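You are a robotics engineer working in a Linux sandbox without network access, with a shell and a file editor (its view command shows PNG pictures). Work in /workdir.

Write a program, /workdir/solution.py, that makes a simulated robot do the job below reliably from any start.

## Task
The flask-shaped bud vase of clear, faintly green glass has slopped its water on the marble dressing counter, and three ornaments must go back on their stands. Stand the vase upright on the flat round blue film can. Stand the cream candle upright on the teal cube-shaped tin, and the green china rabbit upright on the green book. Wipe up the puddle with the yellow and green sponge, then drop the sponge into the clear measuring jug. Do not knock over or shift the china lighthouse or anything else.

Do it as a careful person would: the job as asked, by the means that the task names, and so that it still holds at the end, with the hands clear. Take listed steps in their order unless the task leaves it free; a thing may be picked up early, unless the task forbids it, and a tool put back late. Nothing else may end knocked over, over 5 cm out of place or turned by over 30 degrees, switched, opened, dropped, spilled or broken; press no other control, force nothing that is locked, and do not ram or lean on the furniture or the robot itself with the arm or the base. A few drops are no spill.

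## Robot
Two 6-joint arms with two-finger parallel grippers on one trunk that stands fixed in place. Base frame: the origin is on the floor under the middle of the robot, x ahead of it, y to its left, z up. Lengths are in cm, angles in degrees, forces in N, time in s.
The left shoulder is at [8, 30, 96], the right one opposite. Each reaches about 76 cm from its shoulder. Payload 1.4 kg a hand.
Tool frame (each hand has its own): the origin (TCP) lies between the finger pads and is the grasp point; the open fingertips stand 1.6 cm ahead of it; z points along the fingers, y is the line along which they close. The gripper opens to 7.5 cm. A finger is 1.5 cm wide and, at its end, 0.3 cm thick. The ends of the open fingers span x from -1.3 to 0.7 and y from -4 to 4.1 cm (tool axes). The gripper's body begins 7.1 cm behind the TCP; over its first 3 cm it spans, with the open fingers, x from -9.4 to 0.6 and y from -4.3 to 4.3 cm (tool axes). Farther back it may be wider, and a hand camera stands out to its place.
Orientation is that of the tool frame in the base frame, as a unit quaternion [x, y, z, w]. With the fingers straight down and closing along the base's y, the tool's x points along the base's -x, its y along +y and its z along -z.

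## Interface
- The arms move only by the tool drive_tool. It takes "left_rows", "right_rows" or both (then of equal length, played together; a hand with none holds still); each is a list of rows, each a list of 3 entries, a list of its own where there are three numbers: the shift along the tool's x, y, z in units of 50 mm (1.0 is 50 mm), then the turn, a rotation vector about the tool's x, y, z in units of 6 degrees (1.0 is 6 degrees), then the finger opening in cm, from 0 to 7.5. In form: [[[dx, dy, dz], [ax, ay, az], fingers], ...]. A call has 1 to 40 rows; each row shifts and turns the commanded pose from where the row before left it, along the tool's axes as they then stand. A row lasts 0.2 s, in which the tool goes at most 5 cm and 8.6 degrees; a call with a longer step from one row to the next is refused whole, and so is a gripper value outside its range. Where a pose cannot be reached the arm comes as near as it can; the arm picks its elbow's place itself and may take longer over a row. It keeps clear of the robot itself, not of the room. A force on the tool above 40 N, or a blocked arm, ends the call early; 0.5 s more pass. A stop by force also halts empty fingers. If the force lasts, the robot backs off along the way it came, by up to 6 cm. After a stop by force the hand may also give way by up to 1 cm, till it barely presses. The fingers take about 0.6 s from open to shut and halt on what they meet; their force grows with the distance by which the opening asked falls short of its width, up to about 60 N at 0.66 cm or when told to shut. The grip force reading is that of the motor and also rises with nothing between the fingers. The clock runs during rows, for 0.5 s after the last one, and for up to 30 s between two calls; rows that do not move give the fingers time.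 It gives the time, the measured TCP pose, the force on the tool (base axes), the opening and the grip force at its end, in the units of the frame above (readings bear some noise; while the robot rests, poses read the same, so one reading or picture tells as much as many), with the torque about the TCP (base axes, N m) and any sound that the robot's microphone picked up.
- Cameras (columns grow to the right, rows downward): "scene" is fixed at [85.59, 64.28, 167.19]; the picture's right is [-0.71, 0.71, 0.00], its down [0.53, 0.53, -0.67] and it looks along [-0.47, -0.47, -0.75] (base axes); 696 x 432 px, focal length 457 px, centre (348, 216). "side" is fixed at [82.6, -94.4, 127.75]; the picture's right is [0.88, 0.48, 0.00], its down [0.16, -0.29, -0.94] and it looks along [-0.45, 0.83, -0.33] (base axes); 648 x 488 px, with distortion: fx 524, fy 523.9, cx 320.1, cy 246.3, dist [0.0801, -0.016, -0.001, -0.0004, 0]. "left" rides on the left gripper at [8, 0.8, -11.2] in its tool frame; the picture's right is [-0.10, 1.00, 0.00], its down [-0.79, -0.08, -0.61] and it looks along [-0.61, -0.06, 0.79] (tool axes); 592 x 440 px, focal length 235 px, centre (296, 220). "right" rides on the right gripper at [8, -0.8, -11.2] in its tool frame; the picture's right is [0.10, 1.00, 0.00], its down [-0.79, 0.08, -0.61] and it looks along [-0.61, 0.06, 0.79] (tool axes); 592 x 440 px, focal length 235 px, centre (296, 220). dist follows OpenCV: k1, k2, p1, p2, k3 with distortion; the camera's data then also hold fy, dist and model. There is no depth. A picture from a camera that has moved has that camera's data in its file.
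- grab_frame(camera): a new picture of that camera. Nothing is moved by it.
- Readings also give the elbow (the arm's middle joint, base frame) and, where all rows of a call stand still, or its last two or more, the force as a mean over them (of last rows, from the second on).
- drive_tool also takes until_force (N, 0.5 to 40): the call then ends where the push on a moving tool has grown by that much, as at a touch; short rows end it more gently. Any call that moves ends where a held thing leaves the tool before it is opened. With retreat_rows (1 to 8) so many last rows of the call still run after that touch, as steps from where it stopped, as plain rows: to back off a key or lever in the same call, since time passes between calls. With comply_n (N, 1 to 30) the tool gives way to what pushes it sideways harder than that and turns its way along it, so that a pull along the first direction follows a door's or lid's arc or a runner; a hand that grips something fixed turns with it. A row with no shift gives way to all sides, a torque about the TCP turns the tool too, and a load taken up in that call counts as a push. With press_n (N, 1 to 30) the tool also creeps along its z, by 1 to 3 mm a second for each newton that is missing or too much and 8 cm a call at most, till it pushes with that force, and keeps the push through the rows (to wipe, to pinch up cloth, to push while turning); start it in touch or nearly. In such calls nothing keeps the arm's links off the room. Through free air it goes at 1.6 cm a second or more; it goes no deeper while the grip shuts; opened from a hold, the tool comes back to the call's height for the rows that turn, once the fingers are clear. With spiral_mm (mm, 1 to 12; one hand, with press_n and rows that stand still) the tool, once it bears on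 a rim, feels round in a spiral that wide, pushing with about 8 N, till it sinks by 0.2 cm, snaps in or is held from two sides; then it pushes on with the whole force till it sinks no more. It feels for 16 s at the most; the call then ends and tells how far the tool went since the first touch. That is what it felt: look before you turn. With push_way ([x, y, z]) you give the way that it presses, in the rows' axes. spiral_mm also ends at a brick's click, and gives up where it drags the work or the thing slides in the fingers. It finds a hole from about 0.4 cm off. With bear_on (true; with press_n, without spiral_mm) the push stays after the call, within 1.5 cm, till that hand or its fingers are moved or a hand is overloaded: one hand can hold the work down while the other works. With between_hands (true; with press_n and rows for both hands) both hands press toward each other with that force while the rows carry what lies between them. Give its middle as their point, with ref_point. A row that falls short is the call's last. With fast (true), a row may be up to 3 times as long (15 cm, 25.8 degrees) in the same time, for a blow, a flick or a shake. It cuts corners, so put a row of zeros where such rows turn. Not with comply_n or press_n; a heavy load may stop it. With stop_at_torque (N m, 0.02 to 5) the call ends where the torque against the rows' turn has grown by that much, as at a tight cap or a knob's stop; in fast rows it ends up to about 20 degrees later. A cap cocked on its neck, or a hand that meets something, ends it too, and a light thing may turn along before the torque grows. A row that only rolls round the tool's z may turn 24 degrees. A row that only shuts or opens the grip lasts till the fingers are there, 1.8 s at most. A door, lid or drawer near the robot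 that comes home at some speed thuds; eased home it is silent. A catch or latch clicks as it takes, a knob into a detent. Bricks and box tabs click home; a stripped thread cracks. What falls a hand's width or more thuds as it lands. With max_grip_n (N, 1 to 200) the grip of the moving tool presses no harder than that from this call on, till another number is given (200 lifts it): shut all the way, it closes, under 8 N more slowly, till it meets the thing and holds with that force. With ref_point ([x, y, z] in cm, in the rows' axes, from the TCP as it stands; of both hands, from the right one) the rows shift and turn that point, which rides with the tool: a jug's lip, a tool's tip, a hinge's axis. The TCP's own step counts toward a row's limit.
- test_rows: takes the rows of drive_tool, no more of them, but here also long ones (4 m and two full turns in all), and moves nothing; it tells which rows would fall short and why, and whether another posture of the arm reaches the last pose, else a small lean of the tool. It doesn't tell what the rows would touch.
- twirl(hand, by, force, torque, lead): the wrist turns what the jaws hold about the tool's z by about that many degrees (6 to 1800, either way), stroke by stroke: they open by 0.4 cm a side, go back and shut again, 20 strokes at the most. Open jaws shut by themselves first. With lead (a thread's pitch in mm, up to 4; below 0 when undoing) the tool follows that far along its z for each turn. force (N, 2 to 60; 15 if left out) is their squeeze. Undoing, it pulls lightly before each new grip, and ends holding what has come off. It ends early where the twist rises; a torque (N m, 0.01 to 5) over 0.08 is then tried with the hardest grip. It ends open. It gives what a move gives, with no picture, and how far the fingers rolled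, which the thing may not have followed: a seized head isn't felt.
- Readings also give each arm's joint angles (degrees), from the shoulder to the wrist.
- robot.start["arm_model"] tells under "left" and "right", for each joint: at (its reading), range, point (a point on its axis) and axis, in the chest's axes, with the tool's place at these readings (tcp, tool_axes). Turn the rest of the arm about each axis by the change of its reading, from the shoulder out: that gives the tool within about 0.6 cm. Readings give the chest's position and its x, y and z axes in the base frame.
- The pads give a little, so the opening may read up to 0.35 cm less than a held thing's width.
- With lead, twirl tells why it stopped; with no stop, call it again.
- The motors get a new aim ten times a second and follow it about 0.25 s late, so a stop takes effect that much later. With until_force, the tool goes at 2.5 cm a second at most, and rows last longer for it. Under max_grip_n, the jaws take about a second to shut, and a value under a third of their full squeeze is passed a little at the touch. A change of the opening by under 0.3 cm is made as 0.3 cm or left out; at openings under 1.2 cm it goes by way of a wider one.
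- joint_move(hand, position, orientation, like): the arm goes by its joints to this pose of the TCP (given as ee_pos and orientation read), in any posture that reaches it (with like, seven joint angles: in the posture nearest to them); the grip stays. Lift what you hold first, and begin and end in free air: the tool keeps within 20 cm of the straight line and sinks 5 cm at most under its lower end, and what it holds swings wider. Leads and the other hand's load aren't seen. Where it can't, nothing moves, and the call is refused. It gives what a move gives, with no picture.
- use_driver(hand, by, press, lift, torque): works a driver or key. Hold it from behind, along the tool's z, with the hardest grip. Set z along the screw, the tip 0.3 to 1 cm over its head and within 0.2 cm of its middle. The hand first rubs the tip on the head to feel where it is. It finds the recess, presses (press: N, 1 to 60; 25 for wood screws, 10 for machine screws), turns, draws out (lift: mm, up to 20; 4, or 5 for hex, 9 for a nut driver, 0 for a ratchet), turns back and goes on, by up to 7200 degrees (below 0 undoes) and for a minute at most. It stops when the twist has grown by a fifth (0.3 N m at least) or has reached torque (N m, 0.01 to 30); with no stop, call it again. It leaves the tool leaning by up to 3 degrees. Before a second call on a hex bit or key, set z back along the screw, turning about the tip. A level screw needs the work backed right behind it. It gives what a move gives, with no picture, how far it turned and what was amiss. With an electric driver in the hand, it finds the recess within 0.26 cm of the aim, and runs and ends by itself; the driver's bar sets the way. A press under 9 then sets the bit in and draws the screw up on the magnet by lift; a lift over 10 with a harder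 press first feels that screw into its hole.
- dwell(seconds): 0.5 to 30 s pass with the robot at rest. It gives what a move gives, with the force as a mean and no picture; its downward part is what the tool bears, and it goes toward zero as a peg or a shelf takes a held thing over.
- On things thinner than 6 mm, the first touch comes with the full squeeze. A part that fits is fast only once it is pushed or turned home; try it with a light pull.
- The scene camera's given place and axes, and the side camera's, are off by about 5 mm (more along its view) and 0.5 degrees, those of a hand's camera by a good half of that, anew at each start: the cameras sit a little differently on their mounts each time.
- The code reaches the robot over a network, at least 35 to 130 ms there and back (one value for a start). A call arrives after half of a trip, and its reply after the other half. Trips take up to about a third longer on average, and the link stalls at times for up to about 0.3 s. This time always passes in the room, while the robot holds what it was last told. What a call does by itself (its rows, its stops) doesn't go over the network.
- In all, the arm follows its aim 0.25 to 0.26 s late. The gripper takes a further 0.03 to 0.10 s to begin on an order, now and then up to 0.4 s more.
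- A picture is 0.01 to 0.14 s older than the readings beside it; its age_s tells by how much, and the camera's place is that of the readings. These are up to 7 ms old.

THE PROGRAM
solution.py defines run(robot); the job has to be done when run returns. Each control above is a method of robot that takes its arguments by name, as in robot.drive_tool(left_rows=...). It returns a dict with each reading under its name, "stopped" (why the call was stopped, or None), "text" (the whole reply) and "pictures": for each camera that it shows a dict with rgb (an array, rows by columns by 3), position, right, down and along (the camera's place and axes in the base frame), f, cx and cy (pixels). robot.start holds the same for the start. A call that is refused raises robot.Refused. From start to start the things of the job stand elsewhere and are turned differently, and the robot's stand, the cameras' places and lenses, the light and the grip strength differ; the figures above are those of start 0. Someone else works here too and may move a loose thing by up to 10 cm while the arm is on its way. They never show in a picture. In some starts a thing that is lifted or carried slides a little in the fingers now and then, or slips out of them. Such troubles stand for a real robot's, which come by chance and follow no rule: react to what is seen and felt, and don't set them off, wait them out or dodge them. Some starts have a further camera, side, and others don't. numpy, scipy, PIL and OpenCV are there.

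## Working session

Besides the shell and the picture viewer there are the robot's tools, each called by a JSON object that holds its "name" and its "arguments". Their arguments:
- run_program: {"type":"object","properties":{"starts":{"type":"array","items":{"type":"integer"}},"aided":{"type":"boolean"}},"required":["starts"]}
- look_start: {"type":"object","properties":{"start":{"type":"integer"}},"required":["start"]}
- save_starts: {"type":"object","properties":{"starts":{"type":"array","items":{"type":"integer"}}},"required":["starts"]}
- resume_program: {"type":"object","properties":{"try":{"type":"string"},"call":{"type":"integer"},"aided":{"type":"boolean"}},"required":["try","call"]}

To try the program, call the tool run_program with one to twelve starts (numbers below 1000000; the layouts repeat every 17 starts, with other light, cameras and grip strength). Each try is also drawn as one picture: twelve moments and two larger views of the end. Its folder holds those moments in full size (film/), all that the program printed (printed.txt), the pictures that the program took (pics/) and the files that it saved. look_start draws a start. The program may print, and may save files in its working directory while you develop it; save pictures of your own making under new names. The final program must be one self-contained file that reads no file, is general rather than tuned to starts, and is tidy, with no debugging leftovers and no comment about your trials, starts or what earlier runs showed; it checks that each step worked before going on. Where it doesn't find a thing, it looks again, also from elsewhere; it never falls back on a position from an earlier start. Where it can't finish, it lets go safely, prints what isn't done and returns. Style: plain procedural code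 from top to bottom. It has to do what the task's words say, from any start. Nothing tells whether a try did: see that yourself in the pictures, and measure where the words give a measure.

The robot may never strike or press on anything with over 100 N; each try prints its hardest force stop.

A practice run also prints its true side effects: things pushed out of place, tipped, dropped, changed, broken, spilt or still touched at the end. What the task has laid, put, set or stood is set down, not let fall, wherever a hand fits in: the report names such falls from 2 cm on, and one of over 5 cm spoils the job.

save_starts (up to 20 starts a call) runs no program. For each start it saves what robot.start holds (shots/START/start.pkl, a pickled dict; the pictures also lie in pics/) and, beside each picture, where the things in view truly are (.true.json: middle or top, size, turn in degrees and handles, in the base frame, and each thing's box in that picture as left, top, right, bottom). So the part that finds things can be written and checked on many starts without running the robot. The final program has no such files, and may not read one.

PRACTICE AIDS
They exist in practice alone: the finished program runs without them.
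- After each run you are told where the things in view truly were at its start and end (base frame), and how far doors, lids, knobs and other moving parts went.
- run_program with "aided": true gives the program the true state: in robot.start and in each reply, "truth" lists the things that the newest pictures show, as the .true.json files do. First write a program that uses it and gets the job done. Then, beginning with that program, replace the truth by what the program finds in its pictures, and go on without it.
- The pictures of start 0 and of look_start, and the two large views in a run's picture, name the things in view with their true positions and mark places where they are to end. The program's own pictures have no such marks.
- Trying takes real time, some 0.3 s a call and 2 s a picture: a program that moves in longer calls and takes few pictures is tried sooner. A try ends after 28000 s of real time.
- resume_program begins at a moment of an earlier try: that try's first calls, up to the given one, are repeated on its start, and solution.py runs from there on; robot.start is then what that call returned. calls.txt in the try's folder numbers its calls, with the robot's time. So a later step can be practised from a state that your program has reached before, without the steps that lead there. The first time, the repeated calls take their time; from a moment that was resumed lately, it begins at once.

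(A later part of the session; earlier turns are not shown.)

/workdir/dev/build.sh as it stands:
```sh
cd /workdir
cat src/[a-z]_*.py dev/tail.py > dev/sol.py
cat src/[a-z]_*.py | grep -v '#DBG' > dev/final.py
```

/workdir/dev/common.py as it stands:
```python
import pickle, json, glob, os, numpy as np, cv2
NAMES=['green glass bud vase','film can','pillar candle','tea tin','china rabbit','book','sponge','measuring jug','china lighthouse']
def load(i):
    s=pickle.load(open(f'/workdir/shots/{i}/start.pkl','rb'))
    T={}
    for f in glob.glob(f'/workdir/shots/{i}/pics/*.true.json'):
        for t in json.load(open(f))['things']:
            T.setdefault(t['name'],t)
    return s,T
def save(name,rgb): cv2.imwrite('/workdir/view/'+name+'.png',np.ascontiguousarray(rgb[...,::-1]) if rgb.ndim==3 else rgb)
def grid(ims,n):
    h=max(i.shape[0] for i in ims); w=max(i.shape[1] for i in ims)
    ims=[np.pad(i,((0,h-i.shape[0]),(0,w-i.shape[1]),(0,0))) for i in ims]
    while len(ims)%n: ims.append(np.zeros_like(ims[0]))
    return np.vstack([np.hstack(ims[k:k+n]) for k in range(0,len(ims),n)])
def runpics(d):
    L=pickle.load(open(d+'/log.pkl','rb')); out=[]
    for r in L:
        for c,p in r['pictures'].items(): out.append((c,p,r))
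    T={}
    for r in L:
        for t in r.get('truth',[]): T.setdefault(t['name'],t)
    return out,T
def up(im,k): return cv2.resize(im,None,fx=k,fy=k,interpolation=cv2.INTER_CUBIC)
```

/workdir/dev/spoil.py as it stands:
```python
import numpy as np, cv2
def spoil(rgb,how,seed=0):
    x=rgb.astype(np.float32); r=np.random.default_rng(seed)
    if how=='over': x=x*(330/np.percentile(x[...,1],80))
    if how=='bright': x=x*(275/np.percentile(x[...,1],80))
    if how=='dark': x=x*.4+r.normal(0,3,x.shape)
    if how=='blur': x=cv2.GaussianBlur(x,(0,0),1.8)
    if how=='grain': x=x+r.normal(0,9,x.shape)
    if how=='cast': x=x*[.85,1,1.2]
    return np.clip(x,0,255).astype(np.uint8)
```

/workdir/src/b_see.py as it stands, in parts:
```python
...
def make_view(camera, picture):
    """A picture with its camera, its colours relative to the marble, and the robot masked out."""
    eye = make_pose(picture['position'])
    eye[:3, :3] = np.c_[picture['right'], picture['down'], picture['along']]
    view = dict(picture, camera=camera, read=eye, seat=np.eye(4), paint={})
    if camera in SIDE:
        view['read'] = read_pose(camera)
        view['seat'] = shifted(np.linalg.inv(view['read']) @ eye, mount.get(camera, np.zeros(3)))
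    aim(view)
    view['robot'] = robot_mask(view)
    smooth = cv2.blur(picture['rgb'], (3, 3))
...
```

View /workdir/view/a.png

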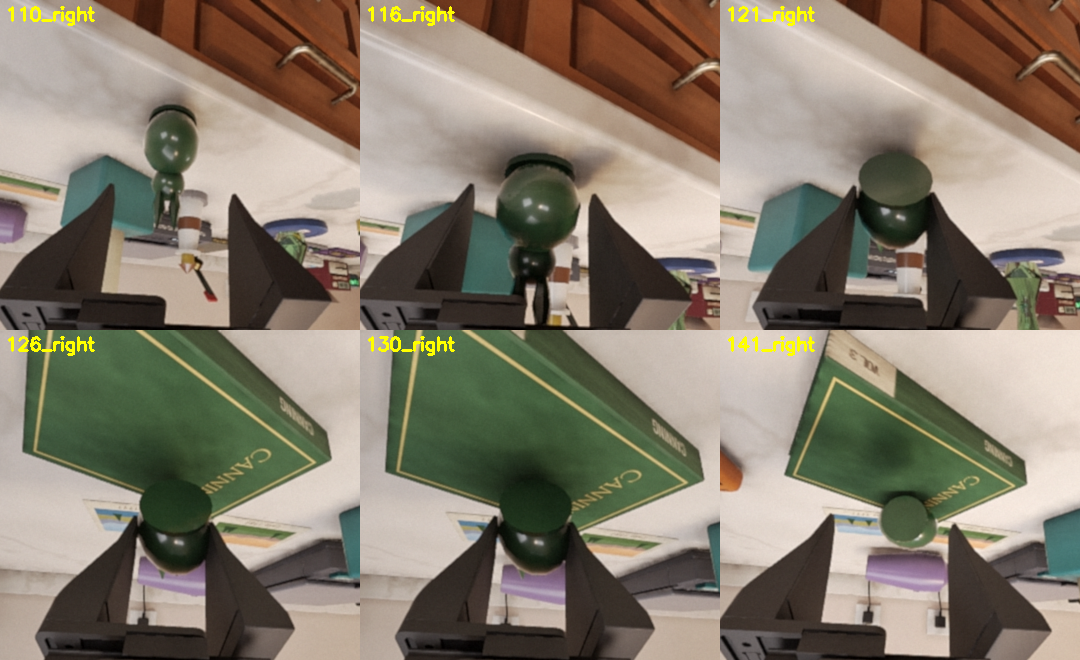

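View /workdir/view/b.png

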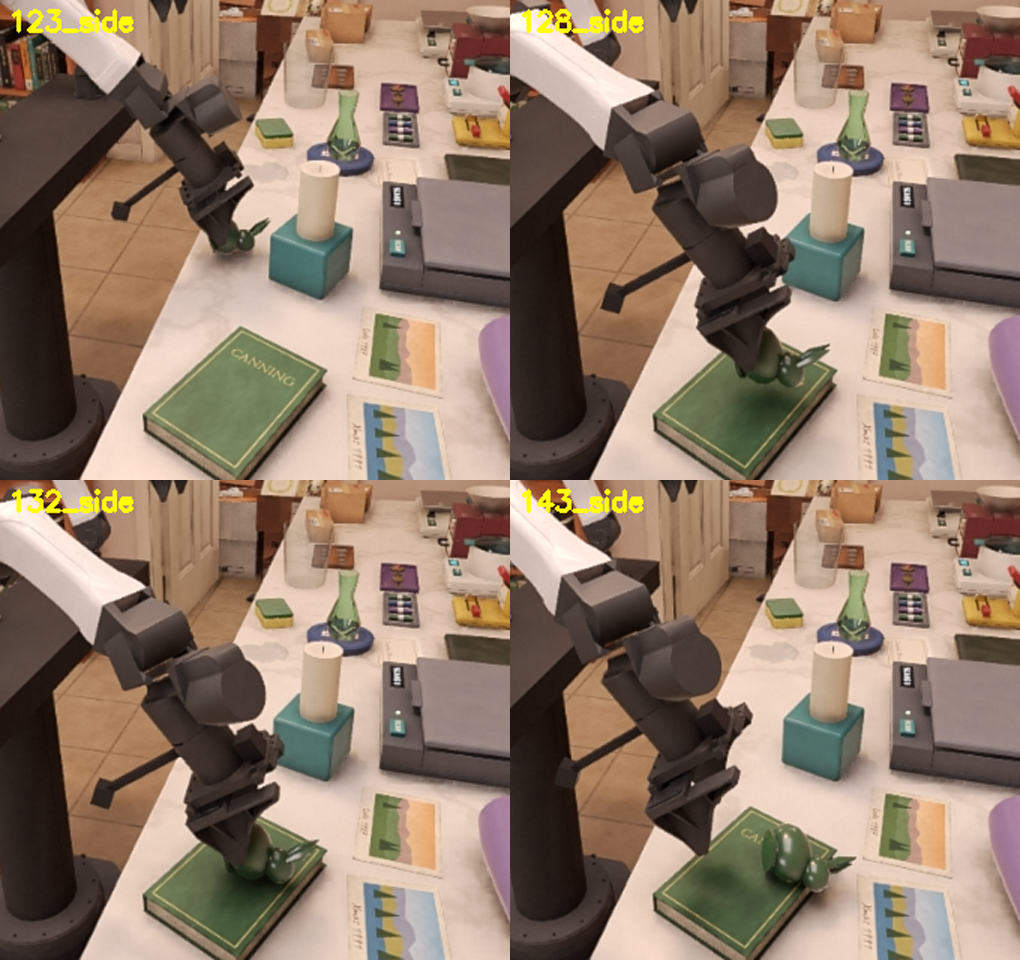

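```bash
cd /workdir; sh dev/build.sh; cp dev/sol.py solution.py; cat dev/t_rel.py; cat dev/events.py | head -60; cat dev/tail.py
```

```text
"""t_rel.py RUN hand thing a b : believed place of the thing in the tool frame after each call"""
from replay import *
run,hand,name,a,b=sys.argv[1:6]; a=int(a); b=int(b)
m=module(f'/workdir/runs/{run}/solution.py'); log=pickle.load(open(f'/workdir/runs/{run}/log.pkl','rb'))
so=sys.stdout; np.set_printoptions(suppress=True,precision=2,linewidth=200)
send=m.send
def show(tag):
    k=len(m._LOG)-1
    if a<=k<=b:
        t=m.true_pose(hand); rel=np.linalg.inv(t)@m.belief[name]; T=m._TRUE.get(m._KEY[name],{})
        print(k,tag,'read',m.reading[hand+'_ee_pos'],'thing in tool',rel[:3,3].round(2),'yaw %.0f'%np.degrees(np.arctan2(m.belief[name][1,0],m.belief[name][0,0])),'F',m.reading[hand+'_contact_force'],'true',T.get('centre'),T.get('yaw'),file=so)
def spy(rows,**o):
    r=send(rows,**o)
    if hand in rows: show('drive '+str((np.sum([x[0] for x in rows[hand]],0)*5).round(2)))
    return r
m.send=spy; m._HOOK.append(lambda v: show('look'))
try: m.run(Replay(log,b))
except Stop: pass
"""events.py RUN..: true moves of things outside the fingers, and slips."""
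import sys, pickle, numpy as np
KEY=dict(zip(['green glass bud vase','film can','pillar candle','tea tin','china rabbit','book','sponge','measuring jug','china lighthouse'],['vase','can','candle','tin','rabbit','book','sponge','jug','lighthouse']))
for run in sys.argv[1:]:
    log=pickle.load(open(f'/workdir/runs/{run}/log.pkl','rb')); last={}; rd={}; print(run)
    for k,(n,a,r) in enumerate(log):
        if not isinstance(r,dict): continue
        rd.update(r)
        if r.get('stopped'): print('  ',k,r['stopped'][:70])
        for t in r.get('truth') or []:
            nm=KEY.get(t['name'])
            if not nm: continue
            c=np.array(t['centre']); d=min((np.linalg.norm(c-rd[h+'_ee_pos']),rd[h+'_width']) for h in('left','right'))
            held=d[0]<6 and 1.5<d[1]<6.5
            if nm in last and not held and (np.linalg.norm(c-last[nm][0])>.6 or abs(t.get('tilt',0)-last[nm][3])>8):
                print('  ',k,nm,'was held' if last[nm][1] else 'MOVED',last[nm][0],'(call %d)'%last[nm][2],'->',c,'tilt',t.get('tilt'),'yaw',last[nm][4],t.get('yaw'),'hand at %.0f'%d[0])
            last[nm]=(c,held,k,t.get('tilt',0),t.get('yaw'))


# ================================================================ dev wrapper
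import pickle, traceback, time as _time
_KEY = dict(zip(['vase','can','candle','tin','rabbit','book','sponge','jug','lighthouse'],['green glass bud vase','film can','pillar candle','tea tin','china rabbit','book','sponge','measuring jug','china lighthouse']))
NO_SIDE = False
_LOG = []; _TRUE = {}; _HOOK = []
def note(*a): print('[%d]' % (len(_LOG) - 1), *a)
def _truth():
    out = {}
    for k, n in _KEY.items():
        if n in _TRUE:
            t = _TRUE[n]; c = np.array(t['centre'], float)
            if k == 'jug' and 'yaw' in t: c[:2] -= 1.5 * np.array([np.cos(np.radians(t['yaw'])), np.sin(np.radians(t['yaw']))])
            if k == 'rabbit' and 'yaw' in t: c[:2] -= .35 * np.array([np.cos(np.radians(t['yaw'] - 60)), np.sin(np.radians(t['yaw'] - 60))])
            out[k] = c
    return out
def tell(what, hand):
    s = ''
    if hand in holding and _KEY[holding[hand][0]] in _TRUE:
        t = _TRUE[_KEY[holding[hand][0]]]; s = 'true %s tilt %s foot %s' % (t['centre'], t.get('tilt'), t.get('foot_top_z', t.get('top_z')))
    note('  ', what, true_pose(hand)[:3, 3].round(2), 'w', reading[hand + '_width'], 'g', reading[hand + '_grasp_force'], 'F', reading[hand + '_contact_force'], s)
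def tell_plan(name, hand, cost, grasp, spot):
    pose = belief[name] @ grasp
    note('PLAN', name, hand, 'cost %.1f' % cost, 'heading %.0f tilt %.0f' % (np.degrees(np.arctan2(-pose[0, 1], pose[1, 1])), np.degrees(np.arccos(-pose[2, 2]))), '' if spot is None else spot)
def report(views):
    T = _truth(); s = ''
    for n in known_things():
        sc, sh = evidence(views, n)
        if sh > .3:
            s += ' %s:%.1f' % (n[:4], sc)
            if n in T:
                e = middle_of(n) - T[n]
                if np.linalg.norm(e) > .9 or carried(n): s += str(e.round(1)).replace(' ', ',').replace(',,', ',')
    for n in SHAPES:
        if n not in belief or n in memory['lost']: s += ' NO-' + n
    h = views[0]['camera']
    if h in SIDE: s += ' | %s %s' % (belief[h][:3, 3].round(1), np.degrees(Rotation.from_matrix(belief[h][:3, :3]).as_rotvec()).round(1))
    if h in holding: s += ' lean %.0f' % np.degrees(np.arccos(belief[holding[h][0]][2, 2]))
    note('  look', ''.join(v['camera'][:2] for v in views), s)
    for f in _HOOK: f(views)
class _Rec:
    def __init__(self, r):
        self.r = r; self.start = r.start; self.Refused = r.Refused; self.keep(('start', {}, r.start))
        if NO_SIDE: self.start = dict(r.start, pictures={k: v for k, v in r.start['pictures'].items() if k != 'side'})
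    def keep(self, item):
        _LOG.append(item)
        if isinstance(item[2], dict):
            for t in item[2].get('truth') or []: _TRUE[t['name']] = t
    def __getattr__(self, name):
        def call(**k):
            try: out = getattr(self.r, name)(**k)
            except self.Refused as e:
                self.keep((name, k, str(e))); raise
            self.keep((name, k, out)); return out
        return call
_run = run
def run(r):
    np.set_printoptions(suppress=True, linewidth=200)
    _LOG.clear(); _TRUE.clear(); t = _time.process_time()
    import sys, io
    real, sys.stdout = sys.stdout, io.StringIO()
    try: _run(_Rec(r))
    except Exception: print(traceback.format_exc())
    text, sys.stdout = sys.stdout.getvalue(), real
    if type(r).__name__ == 'Replay': print(text); return
    open('notes.txt', 'w').write(text)
    pickle.dump(_LOG, open('log.pkl', 'wb'))
    print('\n'.join(l for l in text.split('\n') if l and (l[0] != '[' or any(w in l for w in ('DROPPED', 'FAIL')))))
    print('calls', len(_LOG), 'cpu %.0f' % (_time.process_time() - t), 'sim', reading.get('time'))
```

{"name": "run_program", "arguments": {"starts": [79], "aided": true}}

```text
start 79: the program ran to its end; ended at 282 s after 211 calls; force stops 0; side effects: none; picture: runs/019_start79/film.png
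truly, at the start (base frame, cm): green glass bud vase middle [62.0, 5.4, 87.5], turned 93.0 degrees; film can middle [65.0, 17.0, 82.0], turned 0.0 degrees; pillar candle middle [54.6, -2.9, 86.0], turned 168.0 degrees; tea tin middle [63.0, -23.3, 85.0], turned 158.0 degrees; china rabbit middle [48.7, -21.5, 86.0], turned 84.0 degrees; book middle [57.8, -50.1, 82.3], turned -24.0 degrees; sponge middle [50.4, 25.2, 82.7]; measuring jug middle [54.5, 50.9, 88.3], turned 90.0 degrees; china lighthouse middle [63.4, -10.6, 87.3], turned 81.0 degrees; photo scanner scan key middle [75.0, -21.0, 86.4], slid to -0.0 (shut 0.0, open 0.4); mounted photo middle [75.5, -36.0, 81.1], turned -93.0 degrees; penlight battery middle [77.0, 29.8, 82.1], turned 0.0 degrees; penlight battery middle [77.0, 33.8, 82.1], turned 0.0 degrees; battery tray middle [77.0, 36.0, 81.6], turned -90.0 degrees; penlight battery middle [77.0, 37.8, 82.1], turned 0.0 degrees; penny coin middle [58.0, 64.0, 81.5], turned -78.0 degrees
truly, at the end (base frame, cm): green glass bud vase middle [65.4, 17.0, 89.4], turned 90.0 degrees; film can middle [65.0, 17.0, 82.0], turned 0.0 degrees; pillar candle middle [63.5, -23.5, 94.0], turned 172.0 degrees; tea tin middle [63.0, -23.3, 85.0], turned 157.0 degrees; china rabbit middle [57.9, -50.7, 88.5], turned 77.0 degrees; book middle [57.8, -50.1, 82.3], turned -24.0 degrees; sponge middle [53.2, 49.7, 86.2]; measuring jug middle [54.5, 50.9, 88.3], turned 90.0 degrees; china lighthouse middle [63.4, -10.6, 87.3], turned 81.0 degrees
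truly, parts that move: photo scanner scan key slides from 0 (shut) to 4 (open) mm: -0 at the start, -0 to -0 on the way, -0 at the end; keepsakes top drawer slides from 0 (shut) to 360 (open) mm: 0 at the start, 0 to 0 on the way, 0 at the end; photo scanner lamp carriage slides from 0 (shut) to 230 (open) mm: 0 at the start, 0 to 0 on the way, 0 at the end; photo scanner lid turns from 0 (shut) to 100 (open) degrees: -0 at the start, -0 to -0 on the way, -0 at the end; hair dryer switch turns from 0 (shut) to 100 (open) degrees: 0 at the start, 0 to 0 on the way, 0 at the end; packing top drawer slides from 0 (shut) to 360 (open) mm: 0 at the start, 0 to 0 on the way, 0 at the end; moisture meter power key slides from 0 (shut) to 4 (open) mm: -0 at the start, -0 to -0 on the way, -0 at the end
[12]    FAIL close_in vase
All done.
calls 212 cpu 91 sim 279.3
```

```bash
cd /workdir; grep -n "rabbit" runs/019_start79/notes.txt | head -5; sed -n '/PLAN rabbit/,/PLAN sponge/p' runs/019_start79/notes.txt | cut -c1-230 | head -40; cat dev/replay.py; cat dev/rp2.py
```

```text
10:[8]    find rabbit 4 0.30 [ 49.  -21.7  81. ]
90:[98] PLAN rabbit right cost 2.8 heading 23 tilt 35 
174:[211]    follow rabbit was 0.47/1.54 new 0.32 [ 0.1 -0.3  0.1]
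[98] PLAN rabbit right cost 2.8 heading 23 tilt 35 
[98]    way right [ 42.5 -24.6  93.5] worst 0.0
[102]   look riscsi  book:1.0[,0.8,-0.7,-0.1] can:0.7[,1.,-0.,-0.] tin:0.7[,0.9,-0.4,0.,] spon:0.8 rabb:0.6 vase:0.9[1.,0.1,0.,] cand:0.8[,1.,-0.2,0.1] ligh:0.7[1.2,0.,0.,] jug:0.6[,1.1,-0.1,-0.1] | [-0.6 -0.5 -0.3] [ 2.3  0.4 -0.
[102]    entry 0 [-0.33 -0.63 -3.18]
[102]    line up [-0.33 -0.63 -3.18]
[103]    line up [-0.11  0.18 -0.02]
[104]   look ri  can:0.9[,1.,-0.,-0.] tin:0.8[,0.8,-0.4,0.,] spon:0.7 rabb:0.8[,0.9,-0.1,-0.,] ligh:0.6[1.2,0.,0.,] jug:0.6[,1.1,-0.1,-0.1] | [-0.5 -0.5 -0.3] [ 2.2  0.3 -0.2]
[104]    entry 1 [-0.07  0.24 -0.01]
[104]    line up [-0.07  0.24 -0.01]
[105]   look ri  can:0.9[,1.,-0.,-0.] tin:0.8 spon:0.7 rabb:0.8[,0.9,-0.1,-0.,] ligh:0.6[1.2,0.,0.,] jug:0.6[,1.1,-0.1,-0.1] | [-0.5 -0.5 -0.3] [ 2.2  0.3 -0.2]
[105]    entry 2 [-0.06  0.26 -4.51]
[108]   look ri  can:0.9[,1.,0.,-0.] tin:0.6[,0.8,-0.4,0.,] spon:0.8 rabb:0.8[,0.9,-0.1,-0.,] ligh:0.9[1.2,0.,0.,] jug:0.4[,1.1,-0.1,-0.1] | [-0.5 -0.4 -0.3] [ 2.2  0.3 -0.2]
[108]    entry 3 [-0.07  0.13 -4.49]
[110]   look ri  can:0.9[,1.,0.,-0.] spon:0.8 rabb:0.8[,0.9,-0.1,-0.,] | [-0.4 -0.5 -0.2] [ 2.3  0.3 -0.1]
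[110]    entry 4 [ 0.09 -0.14 -0.09]
[110]    before grip [ 48.87 -22.07  83.68] w 7.49 g 0.1 F [-5.2, -1.0, 1.4] 
[111]    gripped [ 49.05 -22.04  83.75] w 4.92 g 21.4 F [-4.0, -0.1, 1.0] 
[112]    lifted [ 48.62 -22.07  85.97] w 4.92 g 21.4 F [-0.6, -0.1, -3.2] true [48.4, -21.7, 88.2] tilt 2 foot [83.0, 93.3]
[115]   look riscsi  book:1.0[,0.8,-0.7,-0.1] can:0.8[,1.,0.,-0.] tin:0.9[,0.9,-0.4,0.,] spon:0.8 rabb:0.7[,1.3,0.,-0.3] vase:0.9[1.,0.,0.] cand:0.7[,0.9,-0.2,0.1] ligh:0.8[1.2,0.,0.,] jug:0.7[,1.1,-0.1,-0.1] | [-0.4 -0.5 -0.1] [ 
[115]    slid 0.4
[115]    way right [ 57.9 -50.9  89.5] worst 1.1
[117]    over [ 58.03 -50.84  89.54] w 4.88 g 23.7 F [-0.4, 0.4, -0.6] true [57.7, -50.4, 91.6] tilt 3 foot [86.4, 96.8]
[120]   look riscsi  book:1.0[,0.8,-0.7,-0.1] can:0.7[,0.9,-0.,-0.,] tin:0.9[,0.9,-0.4,0.,] spon:0.8 rabb:0.5[,1.4,-0.2,-0.4] vase:0.9[1.,0.,0.] cand:0.7[,0.9,-0.2,0.1] ligh:0.7[1.2,0.,0.,] jug:0.7[,1.1,-0.1,-0.1] | [-0.3 -0.4  0.
[123]    over [ 58.15 -50.94  88.29] w 4.88 g 23.9 F [4.8, -2.1, -1.7] true [57.5, -50.6, 90.6] tilt 2 foot [85.5, 95.8]
[126]   look riscsi  book:1.0[,0.8,-0.7,-0.1] can:0.7[,0.9,-0.,-0.,] tin:0.9[,0.9,-0.4,0.,] spon:0.8 rabb:0.4[,1.4,-0.1,-0.4] vase:0.9[1.,0.1,0.,] cand:0.7[,0.9,-0.2,0.1] ligh:0.7[1.2,0.,0.,] jug:0.7[,1.1,-0.1,-0.1] | [-0.2 -0.5  
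[127]    lower 1.06 [ 58.17 -51.08  87.57] w 4.88 g 23.8 F [2.9, -2.0, 0.0] true [57.6, -50.6, 90.1] tilt 1 foot [85.0, 95.2]
[128]    lower 0.48 [ 58.28 -51.17  86.99] w 4.88 g 24.0 F [5.3, -3.0, 0.5] true [57.7, -50.7, 89.5] tilt 1 foot [84.4, 94.6]
[129]    lower -0.02 [ 58.21 -51.02  86.49] w 4.88 g 24.1 F [-4.1, 2.4, -0.3] true [57.6, -50.6, 89.0] tilt 1 foot [83.9, 94.1]
[130]    lower -0.34 [ 58.31 -51.22  86.17] w 4.88 g 24.0 F [7.2, -5.5, 0.0] true [57.7, -50.7, 88.6] tilt 0 foot [83.6, 93.7]
[131]    lower -0.49 [ 58.49 -51.17  86.01] w 4.88 g 23.9 F [3.8, -2.8, 3.2] true [57.8, -50.7, 88.6] tilt 0 foot [83.5, 93.6]
[132]    eased [ 58.49 -51.17  86.03] w 4.88 g 23.7 F [-3.9, 1.7, -0.3] true [57.9, -50.7, 88.6] tilt 0 foot [83.5, 93.6]
[137]   look riscsi  book:1.0[,0.8,-0.7,-0.1] can:0.7[,0.9,-0.,-0.,] tin:0.8[,0.9,-0.4,0.,] spon:0.8 rabb:0.7 vase:0.9[1.,0.1,0.,] cand:0.8[,1.,-0.2,0.1] ligh:0.7[1.2,0.,0.,] jug:0.7[,1.1,-0.1,-0.1] | [-0.4 -0.3  0.7] [ 1.7  0.7 -
[138]    way right [ 26.7 -32.2 105.5] worst 0.5
[142]   look riscsi  book:1.0[,0.8,-0.7,-0.1] can:0.7[,1.,-0.,-0.] tin:0.9[,0.9,-0.4,0.,] spon:0.8 rabb:0.5 vase:0.8[1.1,0.1,0.,] cand:0.7[,1.,-0.2,0.1] ligh:0.7[1.2,0.,0.,] jug:0.7[,1.1,-0.1,-0.1] | [-0.3 -0.7 -0.7] [ 2.2 -0.  -0
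[142]    way left [ 37.4  23.3 110.6] worst 0.1
[143]    way right [ 37.  -23.7 111.7] worst 0.1
[148]   look leriscsi  book:1.0[,0.8,-0.7,-0.1] can:0.8[,1.,-0.,-0.] tin:0.9[,0.9,-0.4,0.,] spon:0.9 rabb:0.5 vase:0.9[1.,0.,0.] cand:0.7[,1.,-0.2,0.1] ligh:0.7[1.2,0.,0.,] jug:0.7[,1.1,-0.1,-0.1] | [-0.1  0.5  0.5] [-0.4  1.   1.
[148]    puddle [51.5  8.5 81. ] core 0.48 area 47.0625
[148]    way left [ 26.4  32.5 105.5] worst 0.5
[149]    way right [ 26.4 -32.2 106.5] worst 0.5
"""replay.py RUN CALL [CALL..]: replays a run with its own solution.py, draws looks that end at these calls."""
import sys, pickle, importlib.util, numpy as np, cv2
sys.path.insert(0,'/workdir/dev')
import common as C
class Stop(BaseException): pass
class Replay:
    class Refused(Exception): pass
    def __init__(s,log,last=1e9): s.log=log; s.k=0; s.start=log[0][2]; s.last=last
    def nxt(s,name,**k):
        s.k+=1
        if s.k>=len(s.log) or s.k>s.last: raise Stop()
        n,a,r=s.log[s.k]
        if n!=name or a.get('camera')!=k.get('camera'): print('DIVERGED at',s.k); raise Stop()
        if isinstance(r,str): raise s.Refused(r)
        return r
    def drive_tool(s,**k): return s.nxt('drive_tool',**k)
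    def grab_frame(s,**k): return s.nxt('grab_frame',**k)
    def joint_move(s,**k): return s.nxt('joint_move',**k)
    def dwell(s,**k): return s.nxt('dwell',**k)
def module(path):
    sp=importlib.util.spec_from_file_location('m',path); m=importlib.util.module_from_spec(sp); sp.loader.exec_module(m); return m
def overlay(m,view,k=1):
    im=cv2.resize(view['rgb'],None,fx=k,fy=k,interpolation=cv2.INTER_CUBIC)
    for n in ['counter']+m.known_things():
        pts,nr=m.edge_of(view,n,m.belief[n],60*k) if n=='counter' else m.outline(view,[m.apply(m.belief[n],p) for p in m.SHAPES[n]],70*k)
        for u in m.project(view,pts)*k:
            if 0<=u[0]<im.shape[1] and 0<=u[1]<im.shape[0]: im[int(u[1]),int(u[0])]=(255,0,0)
    return im
def play(run,last,hook,path=None):
    m=module(path or f'/workdir/runs/{run}/solution.py'); log=pickle.load(open(f'/workdir/runs/{run}/log.pkl','rb'))
    m._HOOK.append(lambda views: hook(m,len(m._LOG)-1,views))
    out=sys.stdout
    try: m.run(Replay(log,last))
    except Stop: pass
    sys.stdout=out
    return m
if __name__=='__main__':
    want={}
    for a in sys.argv[2:]:
        k,_,c=a.partition(':'); want[int(k)]=c
    ims=[]
    def hook(m,k,views):
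        if k in want: ims.extend(overlay(m,v)[:440,:640] for v in views if not want[k] or v['camera'][:2] in want[k])
    play(sys.argv[1],max(want),hook)
    C.save('a',C.grid(ims,2))
"""rp2.py OUT RUN:call[:cams] ..  overlays (with the robot mask in blue) for several runs"""
import sys
from replay import *
from multiprocessing import Pool
def one(a):
    run,k,*c=a.split(':'); k=int(k); ims=[]
    def hook(m,kk,views):
        if kk==k:
            for v in views:
                if c and v['camera'][:2] not in c[0]: continue
                im=overlay(m,v); e=cv2.Canny(v['robot']*255,50,100)>0; im[e]=(0,120,255)
                cv2.putText(im,a,(4,16),0,.5,(255,255,0)); ims.append(im[:432,:592])
    play(run,k,hook); return ims
if __name__=='__main__':
    with Pool(2) as p: ims=sum(p.map(one,sys.argv[2:],1),[])
    C.save(sys.argv[1],C.grid(ims,2))
```

```bash
cd /workdir; cat dev/slips.py; cat dev/bench.py; ls runs | tr '\n' ' '; du -sh runs; nproc
```

```text
"""slips.py: every call that ended with a lost thing: path heights, where the thing landed"""
import glob,pickle,numpy as np,re
from scipy.spatial.transform import Rotation as R
np.set_printoptions(suppress=True,precision=1,linewidth=200)
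KEY={'green glass bud vase':'vase','pillar candle':'candle','china rabbit':'rabbit','sponge':'sponge'}
for d in sorted(glob.glob('/workdir/runs/*/log.pkl')):
    if int(d.split('/')[-2][:3])<8: continue
    log=pickle.load(open(d,'rb')); rd={}; T={}
    for k,(n,a,r) in enumerate(log):
        if not isinstance(r,dict): continue
        s=r.get('stopped') or ''
        if 'left the tool' in s:
            h='left' if 'left hand' in s else 'right'; row=int(re.search(r'row (\d+)',s)[1])
            p=np.array(rd[h+'_ee_pos']); Q=R.from_quat(rd[h+'_orientation']); P=[]
            name=min((x for x in T if x in KEY),key=lambda x:np.linalg.norm(T[x]['centre']-p))
            p0=p.copy()
            for sh,tu,_ in a[h+'_rows']:
                p=p+Q.apply(np.array(sh)*5); Q=Q*R.from_rotvec(np.radians(np.array(tu)*6)); P.append(p-p0)
            after=None
            for n2,a2,r2 in log[k:k+8]:
                for t in (r2.get('truth') or []):
                    if t['name']==name and after is None: after=t
            print(d.split('/')[-2],k,KEY[name],'row',row,'/',len(P),'before',T[name]['centre'],'foot',T[name].get('foot_top_z',[0])[0],'cmd at row',P[row-1],'hand moved',np.array(r[h+'_ee_pos'])-p0,'landed',None if after is None else (np.array(after['centre'])-T[name]['centre'],after.get('tilt')))
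        rd.update(r)
        for t in r.get('truth') or []: T[t['name']]=t
"""bench.py [MODULE] [how]: error of each thing just before its grip, with this build's perception on the recorded approaches"""
from replay import *
from spoil import spoil
from multiprocessing import Pool
import glob,copy,io
path=sys.argv[1] if len(sys.argv)>1 else '/workdir/dev/sol.py'; how=sys.argv[2] if len(sys.argv)>2 else ''
def one(f):
    run=f.split('/')[-1][:-4]; m=module(path); m.note=lambda *a:None; m.report=lambda v:None
    log=pickle.load(open(f'/workdir/runs/{run}/log.pkl','rb')); res=[]
    for k,name,hand,st,T in pickle.load(open(f,'rb')):
        for s in st: getattr(m,s).clear(); getattr(m,s).update(st[s])
        m.memory['sights']={n:{} for n in m.SHAPES}; m._TRUE.clear(); m._TRUE.update(T); t0=np.array(T[m._KEY[name]]['centre']); looks=0
        off=np.median([m.middle_of(n)-c for n,c in m._truth().items() if n in m.belief],0)
        while k<len(log):
            n,a,r=log[k]
            if n=='drive_tool':
                if 'max_grip_n' in a: break
                p=m.read_pose(hand); m.reading.update(r); m.doubt_hand(hand,np.linalg.norm(m.read_pose(hand)[:3,3]-p[:3,3])+np.degrees(np.linalg.norm(m.turn_between(p,m.read_pose(hand))))/3); k+=1
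                if looks and m.true_pose(hand)[2,3]>103: looks=-99; break
            else:
                pics={}
                while log[k][0]=='grab_frame' and log[k][1]['camera'] not in pics:
                    c=log[k][1]['camera']; pics[c]=dict(log[k][2]['pictures'][c])
                    if c in m.SIDE: pics[c]['rgb']=spoil(pics[c]['rgb'],how)
                    for t in log[k][2].get('truth') or []: m._TRUE[t['name']]=t
                    k+=1
                m.grab=lambda cams:[m.make_view(c,pics[c]) for c in cams]
                m.doubt(name,(.3,.3,0),(0,0,3 if name in m.PERIOD else 0)); views=m.look(*pics); looks+=1; sc=m.fit_at(views[0],name)[0]
        if looks>0 and np.linalg.norm(m._TRUE[m._KEY[name]]['centre']-t0)<.3 and m.place_of(name)[2]<82:
            e=(m.middle_of(name)-m._truth()[name]-off)*[1,1,0]; R=m.true_pose(hand)[:3,:3]
            res.append((run,name,e@np.cross(R[:,1],m.UP),e@R[:,1],sc))
    return res
if __name__=='__main__':
    with Pool(2) as p: R=sum(p.map(one,sorted(glob.glob('/workdir/dev/bench/*.pkl')),1),[])
    for name in ('vase','candle','rabbit','sponge'):
        S=[r for r in R if r[1]==name]; a=np.array([r[2:] for r in S])
        print(name,len(a),'along mean %.2f rms %.2f across rms %.2f score med %.2f min %.2f'%(a[:,0].mean(),np.sqrt((a[:,0]**2).mean()),np.sqrt((a[:,1]**2).mean()),np.median(a[:,2]),a[:,2].min()),[(r[0][:3]+'_'+r[0][9:],round(float(r[2]),1),round(float(r[3]),1)) for r in S if np.hypot(r[2],r[3])>.9])
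003_start0 004_start0 005_start1 005_start10 005_start15 005_start2 005_start3 005_start7 006_start0 007_start0 007_start1 007_start10 007_start2 008_start1 009_start0 009_start1 009_start10 009_start2 010_start37 010_start38 010_start39 010_start40 010_start41 010_start42 010_start43 010_start45 010_start46 010_start47 010_start48 010_start49 011_start50 011_start51 011_start52 011_start53 011_start54 011_start55 011_start56 011_start57 011_start58 011_start59 011_start61 011_start62 012_start63 012_start64 012_start65 012_start66 012_start67 012_start68 012_start69 012_start70 012_start71 012_start72 012_start73 012_start78 013_start100005 013_start123456 013_start200017 013_start300022 013_start400001 013_start500011 013_start600020 013_start654321 013_start700003 013_start800009 013_start900024 013_start987654 016_start100005 016_start130003 016_start170007 016_start180008 016_start230012 016_start260015 016_start270016 016_start310019 016_start320020 016_start350023 016_start420029 016_start480035 017_start100005 017_start110001 017_start160006 017_start170007 017_start260015 017_start270016 017_start290018 017_start320020 018_start74 018_start75 018_start76 018_start77 018_start79 018_start80 018_start81 018_start82 018_start83 018_start84 018_start85 018_start86 019_start79 11G	runs
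2
```

```bash
cd /workdir/dev; cat > /tmp/m.py <<'E'
import sys; sys.path.insert(0,'/workdir/dev')
from common import *
ims=[]
for run,ns in (('018_start79',['109_right','114_right','116_right','121_right']),('019_start79',None)):
    d=f'/workdir/runs/{run}/pics/'
    if ns is None:
        fs=sorted(f[:-4] for f in os.listdir(d) if f.endswith('right.png')); 
        print(fs)
        ns=[f for f in fs if 110<=int(f[:3])<=124][:4]
    for n in ns:
        im=cv2.imread(d+n+'.png')[...,::-1][60:330,180:440].copy(); cv2.putText(im,n,(5,20),0,.6,(255,255,0),2); ims.append(up(im,1.2))
        j=json.load(open(d+n+'.json')); print(run,n,j['position'],j['along'])
save('a',grid(ims,4))
E
python3 /tmp/m.py; df -h /workdir | tail -1
```

```text
018_start79 109_right [32.34, -29.45, 95.04] [0.8454, 0.4596, -0.272]
018_start79 114_right [34.42, -28.27, 91.08] [0.8546, 0.4346, -0.2844]
018_start79 116_right [37.25, -27.87, 87.74] [0.8416, 0.4558, -0.2898]
018_start79 121_right [37.03, -27.88, 90.5] [0.8234, 0.4696, -0.3185]
['000_right', '005_right', '067_right', '071_right', '073_right', '076_right', '078_right', '083_right', '089_right', '094_right', '104_right', '110_right', '115_right', '119_right', '120_right', '123_right', '126_right', '129_right', '135_right', '141_right', '153_right', '158_right', '164_right', '207_right', '231_right']
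019_start79 110_right [14.44, -35.07, 113.4] [0.8342, 0.2194, -0.5061]
019_start79 115_right [30.77, -30.44, 97.73] [0.8509, 0.4353, -0.2941]
019_start79 119_right [32.02, -29.19, 94.85] [0.8508, 0.4425, -0.2833]
019_start79 120_right [32.01, -29.19, 94.85] [0.8507, 0.4426, -0.2834]
/dev/vda        252G   14G   68G  17% /
```

View /workdir/view/a.png

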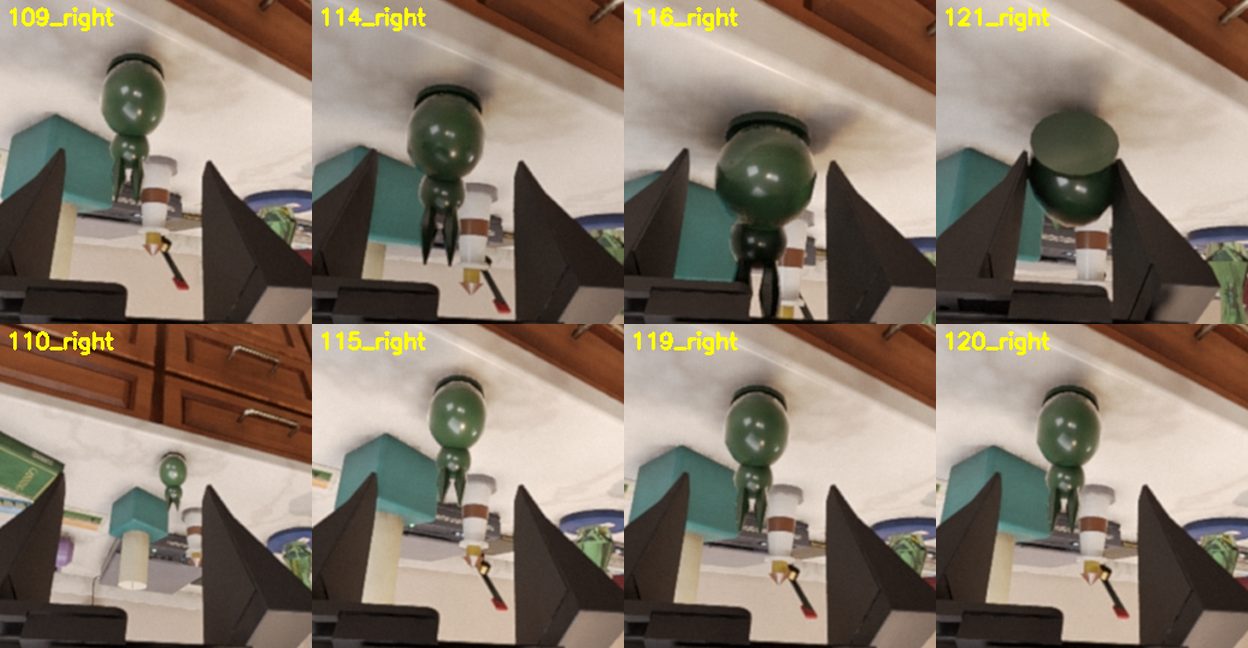

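```bash
cd /workdir/dev; cat > /tmp/m.py <<'E'
import sys; sys.path.insert(0,'/workdir/dev')
from common import *
ims=[]
for run,ns in (('018_start79',['116_right','121_right']),('019_start79',['126_right','129_right'])):
    d=f'/workdir/runs/{run}/pics/'
    for n in ns:
        im=cv2.imread(d+n+'.png')[...,::-1][100:330,190:410].copy(); cv2.putText(im,n,(5,20),0,.6,(255,255,0),2); ims.append(up(im,2))
        j=json.load(open(d+n+'.json')); print(run,n,j['position'],j['along'])
save('a',grid(ims,2))
E
python3 /tmp/m.py; grep -h "gripped\|lifted\|PLAN" /workdir/runs/01[2367]_*/notes.txt | grep -A2 "PLAN rabbit" | grep -v "^--" | awk '/PLAN/{p=$0} /gripped/{g=$0} /lifted/{print p" | "g" | "$0}' | sed -E 's/\[[0-9]+\] +//g; s/\[[-0-9., ]+\]//g; s/ +/ /g' | cut -c1-160 | head -70
```

```text
018_start79 116_right [37.25, -27.87, 87.74] [0.8416, 0.4558, -0.2898]
018_start79 121_right [37.03, -27.88, 90.5] [0.8234, 0.4696, -0.3185]
019_start79 126_right [37.02, -27.82, 87.75] [0.8449, 0.4484, -0.2917]
019_start79 129_right [36.89, -27.82, 90.33] [0.836, 0.4503, -0.3138]
PLAN rabbit right cost 2.7 heading 30 tilt 35 | gripped w 4.9 g 20.9 F | lifted w 4.9 g 19.8 F true tilt 2 foot 
PLAN rabbit right cost 3.2 heading 69 tilt 35 | gripped w 4.81 g 21.3 F | lifted w 4.81 g 21.9 F true tilt 1 foot 
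PLAN rabbit right cost 3.6 heading 58 tilt 42 | gripped w 4.8 g 21.1 F | lifted w 4.8 g 21.2 F true tilt 2 foot 
PLAN rabbit right cost 3.2 heading -73 tilt 28 | gripped w 4.88 g 21.9 F | lifted w 4.88 g 21.8 F true tilt 1 foot 
PLAN rabbit right cost 5.9 heading -55 tilt 36 | gripped w 4.86 g 22.0 F | lifted w 4.86 g 22.0 F true tilt 0 foot 
PLAN rabbit right cost 3.3 heading 80 tilt 35 | gripped w 4.84 g 23.4 F | lifted w 4.84 g 23.6 F true tilt 1 foot 
PLAN rabbit right cost 5.1 heading 53 tilt 49 | gripped w 4.76 g 25.5 F | lifted w 4.76 g 25.4 F true tilt 2 foot 
PLAN rabbit right cost 2.7 heading -38 tilt 35 | gripped w 4.92 g 21.0 F | lifted w 4.92 g 21.2 F true tilt 2 foot 
PLAN rabbit right cost 2.7 heading -62 tilt 35 | gripped w 4.88 g 24.9 F | lifted w 4.88 g 24.6 F true tilt 1 foot 
PLAN rabbit right cost 2.7 heading 23 tilt 35 | gripped w 4.93 g 20.5 F | lifted w 4.93 g 20.9 F true tilt 2 foot 
PLAN rabbit right cost 2.8 heading 71 tilt 35 | gripped w 4.87 g 21.6 F | lifted w 4.86 g 21.6 F true tilt 2 foot 
PLAN rabbit right cost 4.7 heading -41 tilt 35 | gripped w 4.79 g 25.2 F | lifted w 4.79 g 25.0 F true tilt 0 foot 
PLAN rabbit right cost 2.7 heading -39 tilt 35 | gripped w 4.91 g 22.0 F | lifted w 4.91 g 21.2 F true tilt 2 foot 
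PLAN rabbit right cost 2.7 heading 21 tilt 35 | gripped w 4.93 g 20.8 F | lifted w 4.93 g 21.1 F true tilt 2 foot 
PLAN rabbit right cost 2.7 heading 8 tilt 35 | gripped w 4.91 g 22.2 F | lifted w 4.91 g 22.2 F true tilt 0 foot 
PLAN rabbit right cost 4.7 heading -53 tilt 42 | gripped w 4.85 g 20.9 F | lifted w 4.85 g 21.0 F true tilt 2 foot 
PLAN rabbit right cost 2.7 heading -34 tilt 35 | gripped w 4.9 g 22.4 F | lifted w 4.9 g 22.0 F true tilt 2 foot 
PLAN rabbit right cost 2.8 heading 71 tilt 35 | gripped w 4.85 g 22.9 F | lifted w 4.85 g 22.7 F true tilt 2 foot 
PLAN rabbit right cost 5.3 heading -72 tilt 35 | gripped w 4.9 g 21.1 F | lifted w 4.9 g 21.2 F true tilt 1 foot 
PLAN rabbit right cost 2.8 heading 28 tilt 35 | gripped w 4.94 g 22.2 F | lifted w 4.94 g 21.6 F true tilt 2 foot 
PLAN rabbit right cost 2.7 heading 9 tilt 35 | gripped w 4.91 g 22.1 F | lifted w 3.85 g 7.1 F 
PLAN rabbit right cost 2.7 heading 15 tilt 35 | gripped w 4.91 g 22.2 F | lifted w 4.91 g 21.8 F true tilt 0 foot 
PLAN rabbit right cost 4.5 heading -37 tilt 35 | gripped w 4.82 g 25.2 F | lifted w 4.82 g 25.5 F true tilt 0 foot 
PLAN rabbit right cost 2.7 heading 74 tilt 35 | gripped w 4.88 g 21.6 F | lifted w 4.88 g 21.5 F true tilt 1 foot 
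PLAN rabbit right cost 2.9 heading 28 tilt 35 | gripped w 4.83 g 25.0 F | lifted w 4.83 g 24.9 F true tilt 2 foot 
PLAN rabbit right cost 2.7 heading 28 tilt 35 | gripped w 4.9 g 20.8 F | lifted w 4.9 g 20.6 F true tilt 0 foot 
PLAN rabbit right cost 2.7 heading -49 tilt 35 | gripped w 4.91 g 21.5 F | lifted w 4.91 g 21.1 F true tilt 2 foot 
PLAN rabbit right cost 2.7 heading 27 tilt 35 | gripped w 4.94 g 21.0 F | lifted w 4.94 g 21.6 F true tilt 2 foot 
PLAN rabbit right cost 2.7 heading -31 tilt 35 | gripped w 4.9 g 21.5 F | lifted w 4.9 g 21.0 F true tilt 2 foot 
PLAN rabbit right cost 3.3 heading 78 tilt 35 | gripped w 4.8 g 22.1 F | lifted w 4.8 g 21.9 F true tilt 2 foot 
PLAN rabbit right cost 2.8 heading 71 tilt 35 | gripped w 4.86 g 21.8 F | lifted w 4.86 g 21.6 F true tilt 2 foot 
PLAN rabbit right cost 2.7 heading -42 tilt 35 | gripped w 4.92 g 21.1 F | lifted w 4.92 g 21.6 F true tilt 2 foot 
PLAN rabbit right cost 2.7 heading 26 tilt 35 | gripped w 4.9 g 20.6 F | lifted w 4.9 g 21.2 F true tilt 2 foot 
PLAN rabbit right cost 4.8 heading -40 tilt 35 | gripped w 4.81 g 25.4 F | lifted w 4.81 g 25.1 F true tilt 3 foot 
PLAN rabbit right cost 2.7 heading -21 tilt 35 | gripped w 4.91 g 25.3 F | lifted w 4.91 g 25.3 F true tilt 0 foot 
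PLAN rabbit right cost 4.6 heading -40 tilt 35 | gripped w 4.79 g 25.6 F | lifted w 4.79 g 25.4 F true tilt 0 foot 
PLAN rabbit right cost 2.7 heading 18 tilt 35 | gripped w 4.91 g 22.3 F | lifted w 4.91 g 22.0 F true tilt 2 foot 
PLAN rabbit right cost 2.8 heading 26 tilt 35 | gripped w 4.86 g 25.1 F | lifted w 4.86 g 25.5 F true tilt 2 foot 
PLAN rabbit right cost 2.8 heading 30 tilt 35 | gripped w 4.85 g 25.1 F | lifted w 4.85 g 25.1 F true tilt 2 foot 
PLAN rabbit right cost 2.7 heading -34 tilt 35 | gripped w 4.92 g 21.4 F | lifted w 4.92 g 21.3 F true tilt 2 foot 
PLAN rabbit right cost 2.7 heading -35 tilt 35 | gripped w 4.91 g 22.0 F | lifted w 4.91 g 22.0 F true tilt 2 foot 
PLAN rabbit right cost 3.3 heading 80 tilt 35 | gripped w 4.84 g 24.1 F | lifted w 4.84 g 23.7 F true tilt 1 foot 
PLAN rabbit right cost 2.7 heading 62 tilt 35 | gripped w 4.93 g 21.7 F | lifted w 4.93 g 23.0 F true tilt 1 foot 
PLAN rabbit right cost 3.1 heading -71 tilt 28 | gripped w 4.88 g 22.0 F | lifted w 4.88 g 22.0 F true tilt 2 foot 
PLAN rabbit right cost 2.7 heading 20 tilt 35 | gripped w 4.93 g 21.3 F | lifted w 4.93 g 21.0 F true tilt 2 foot 
```

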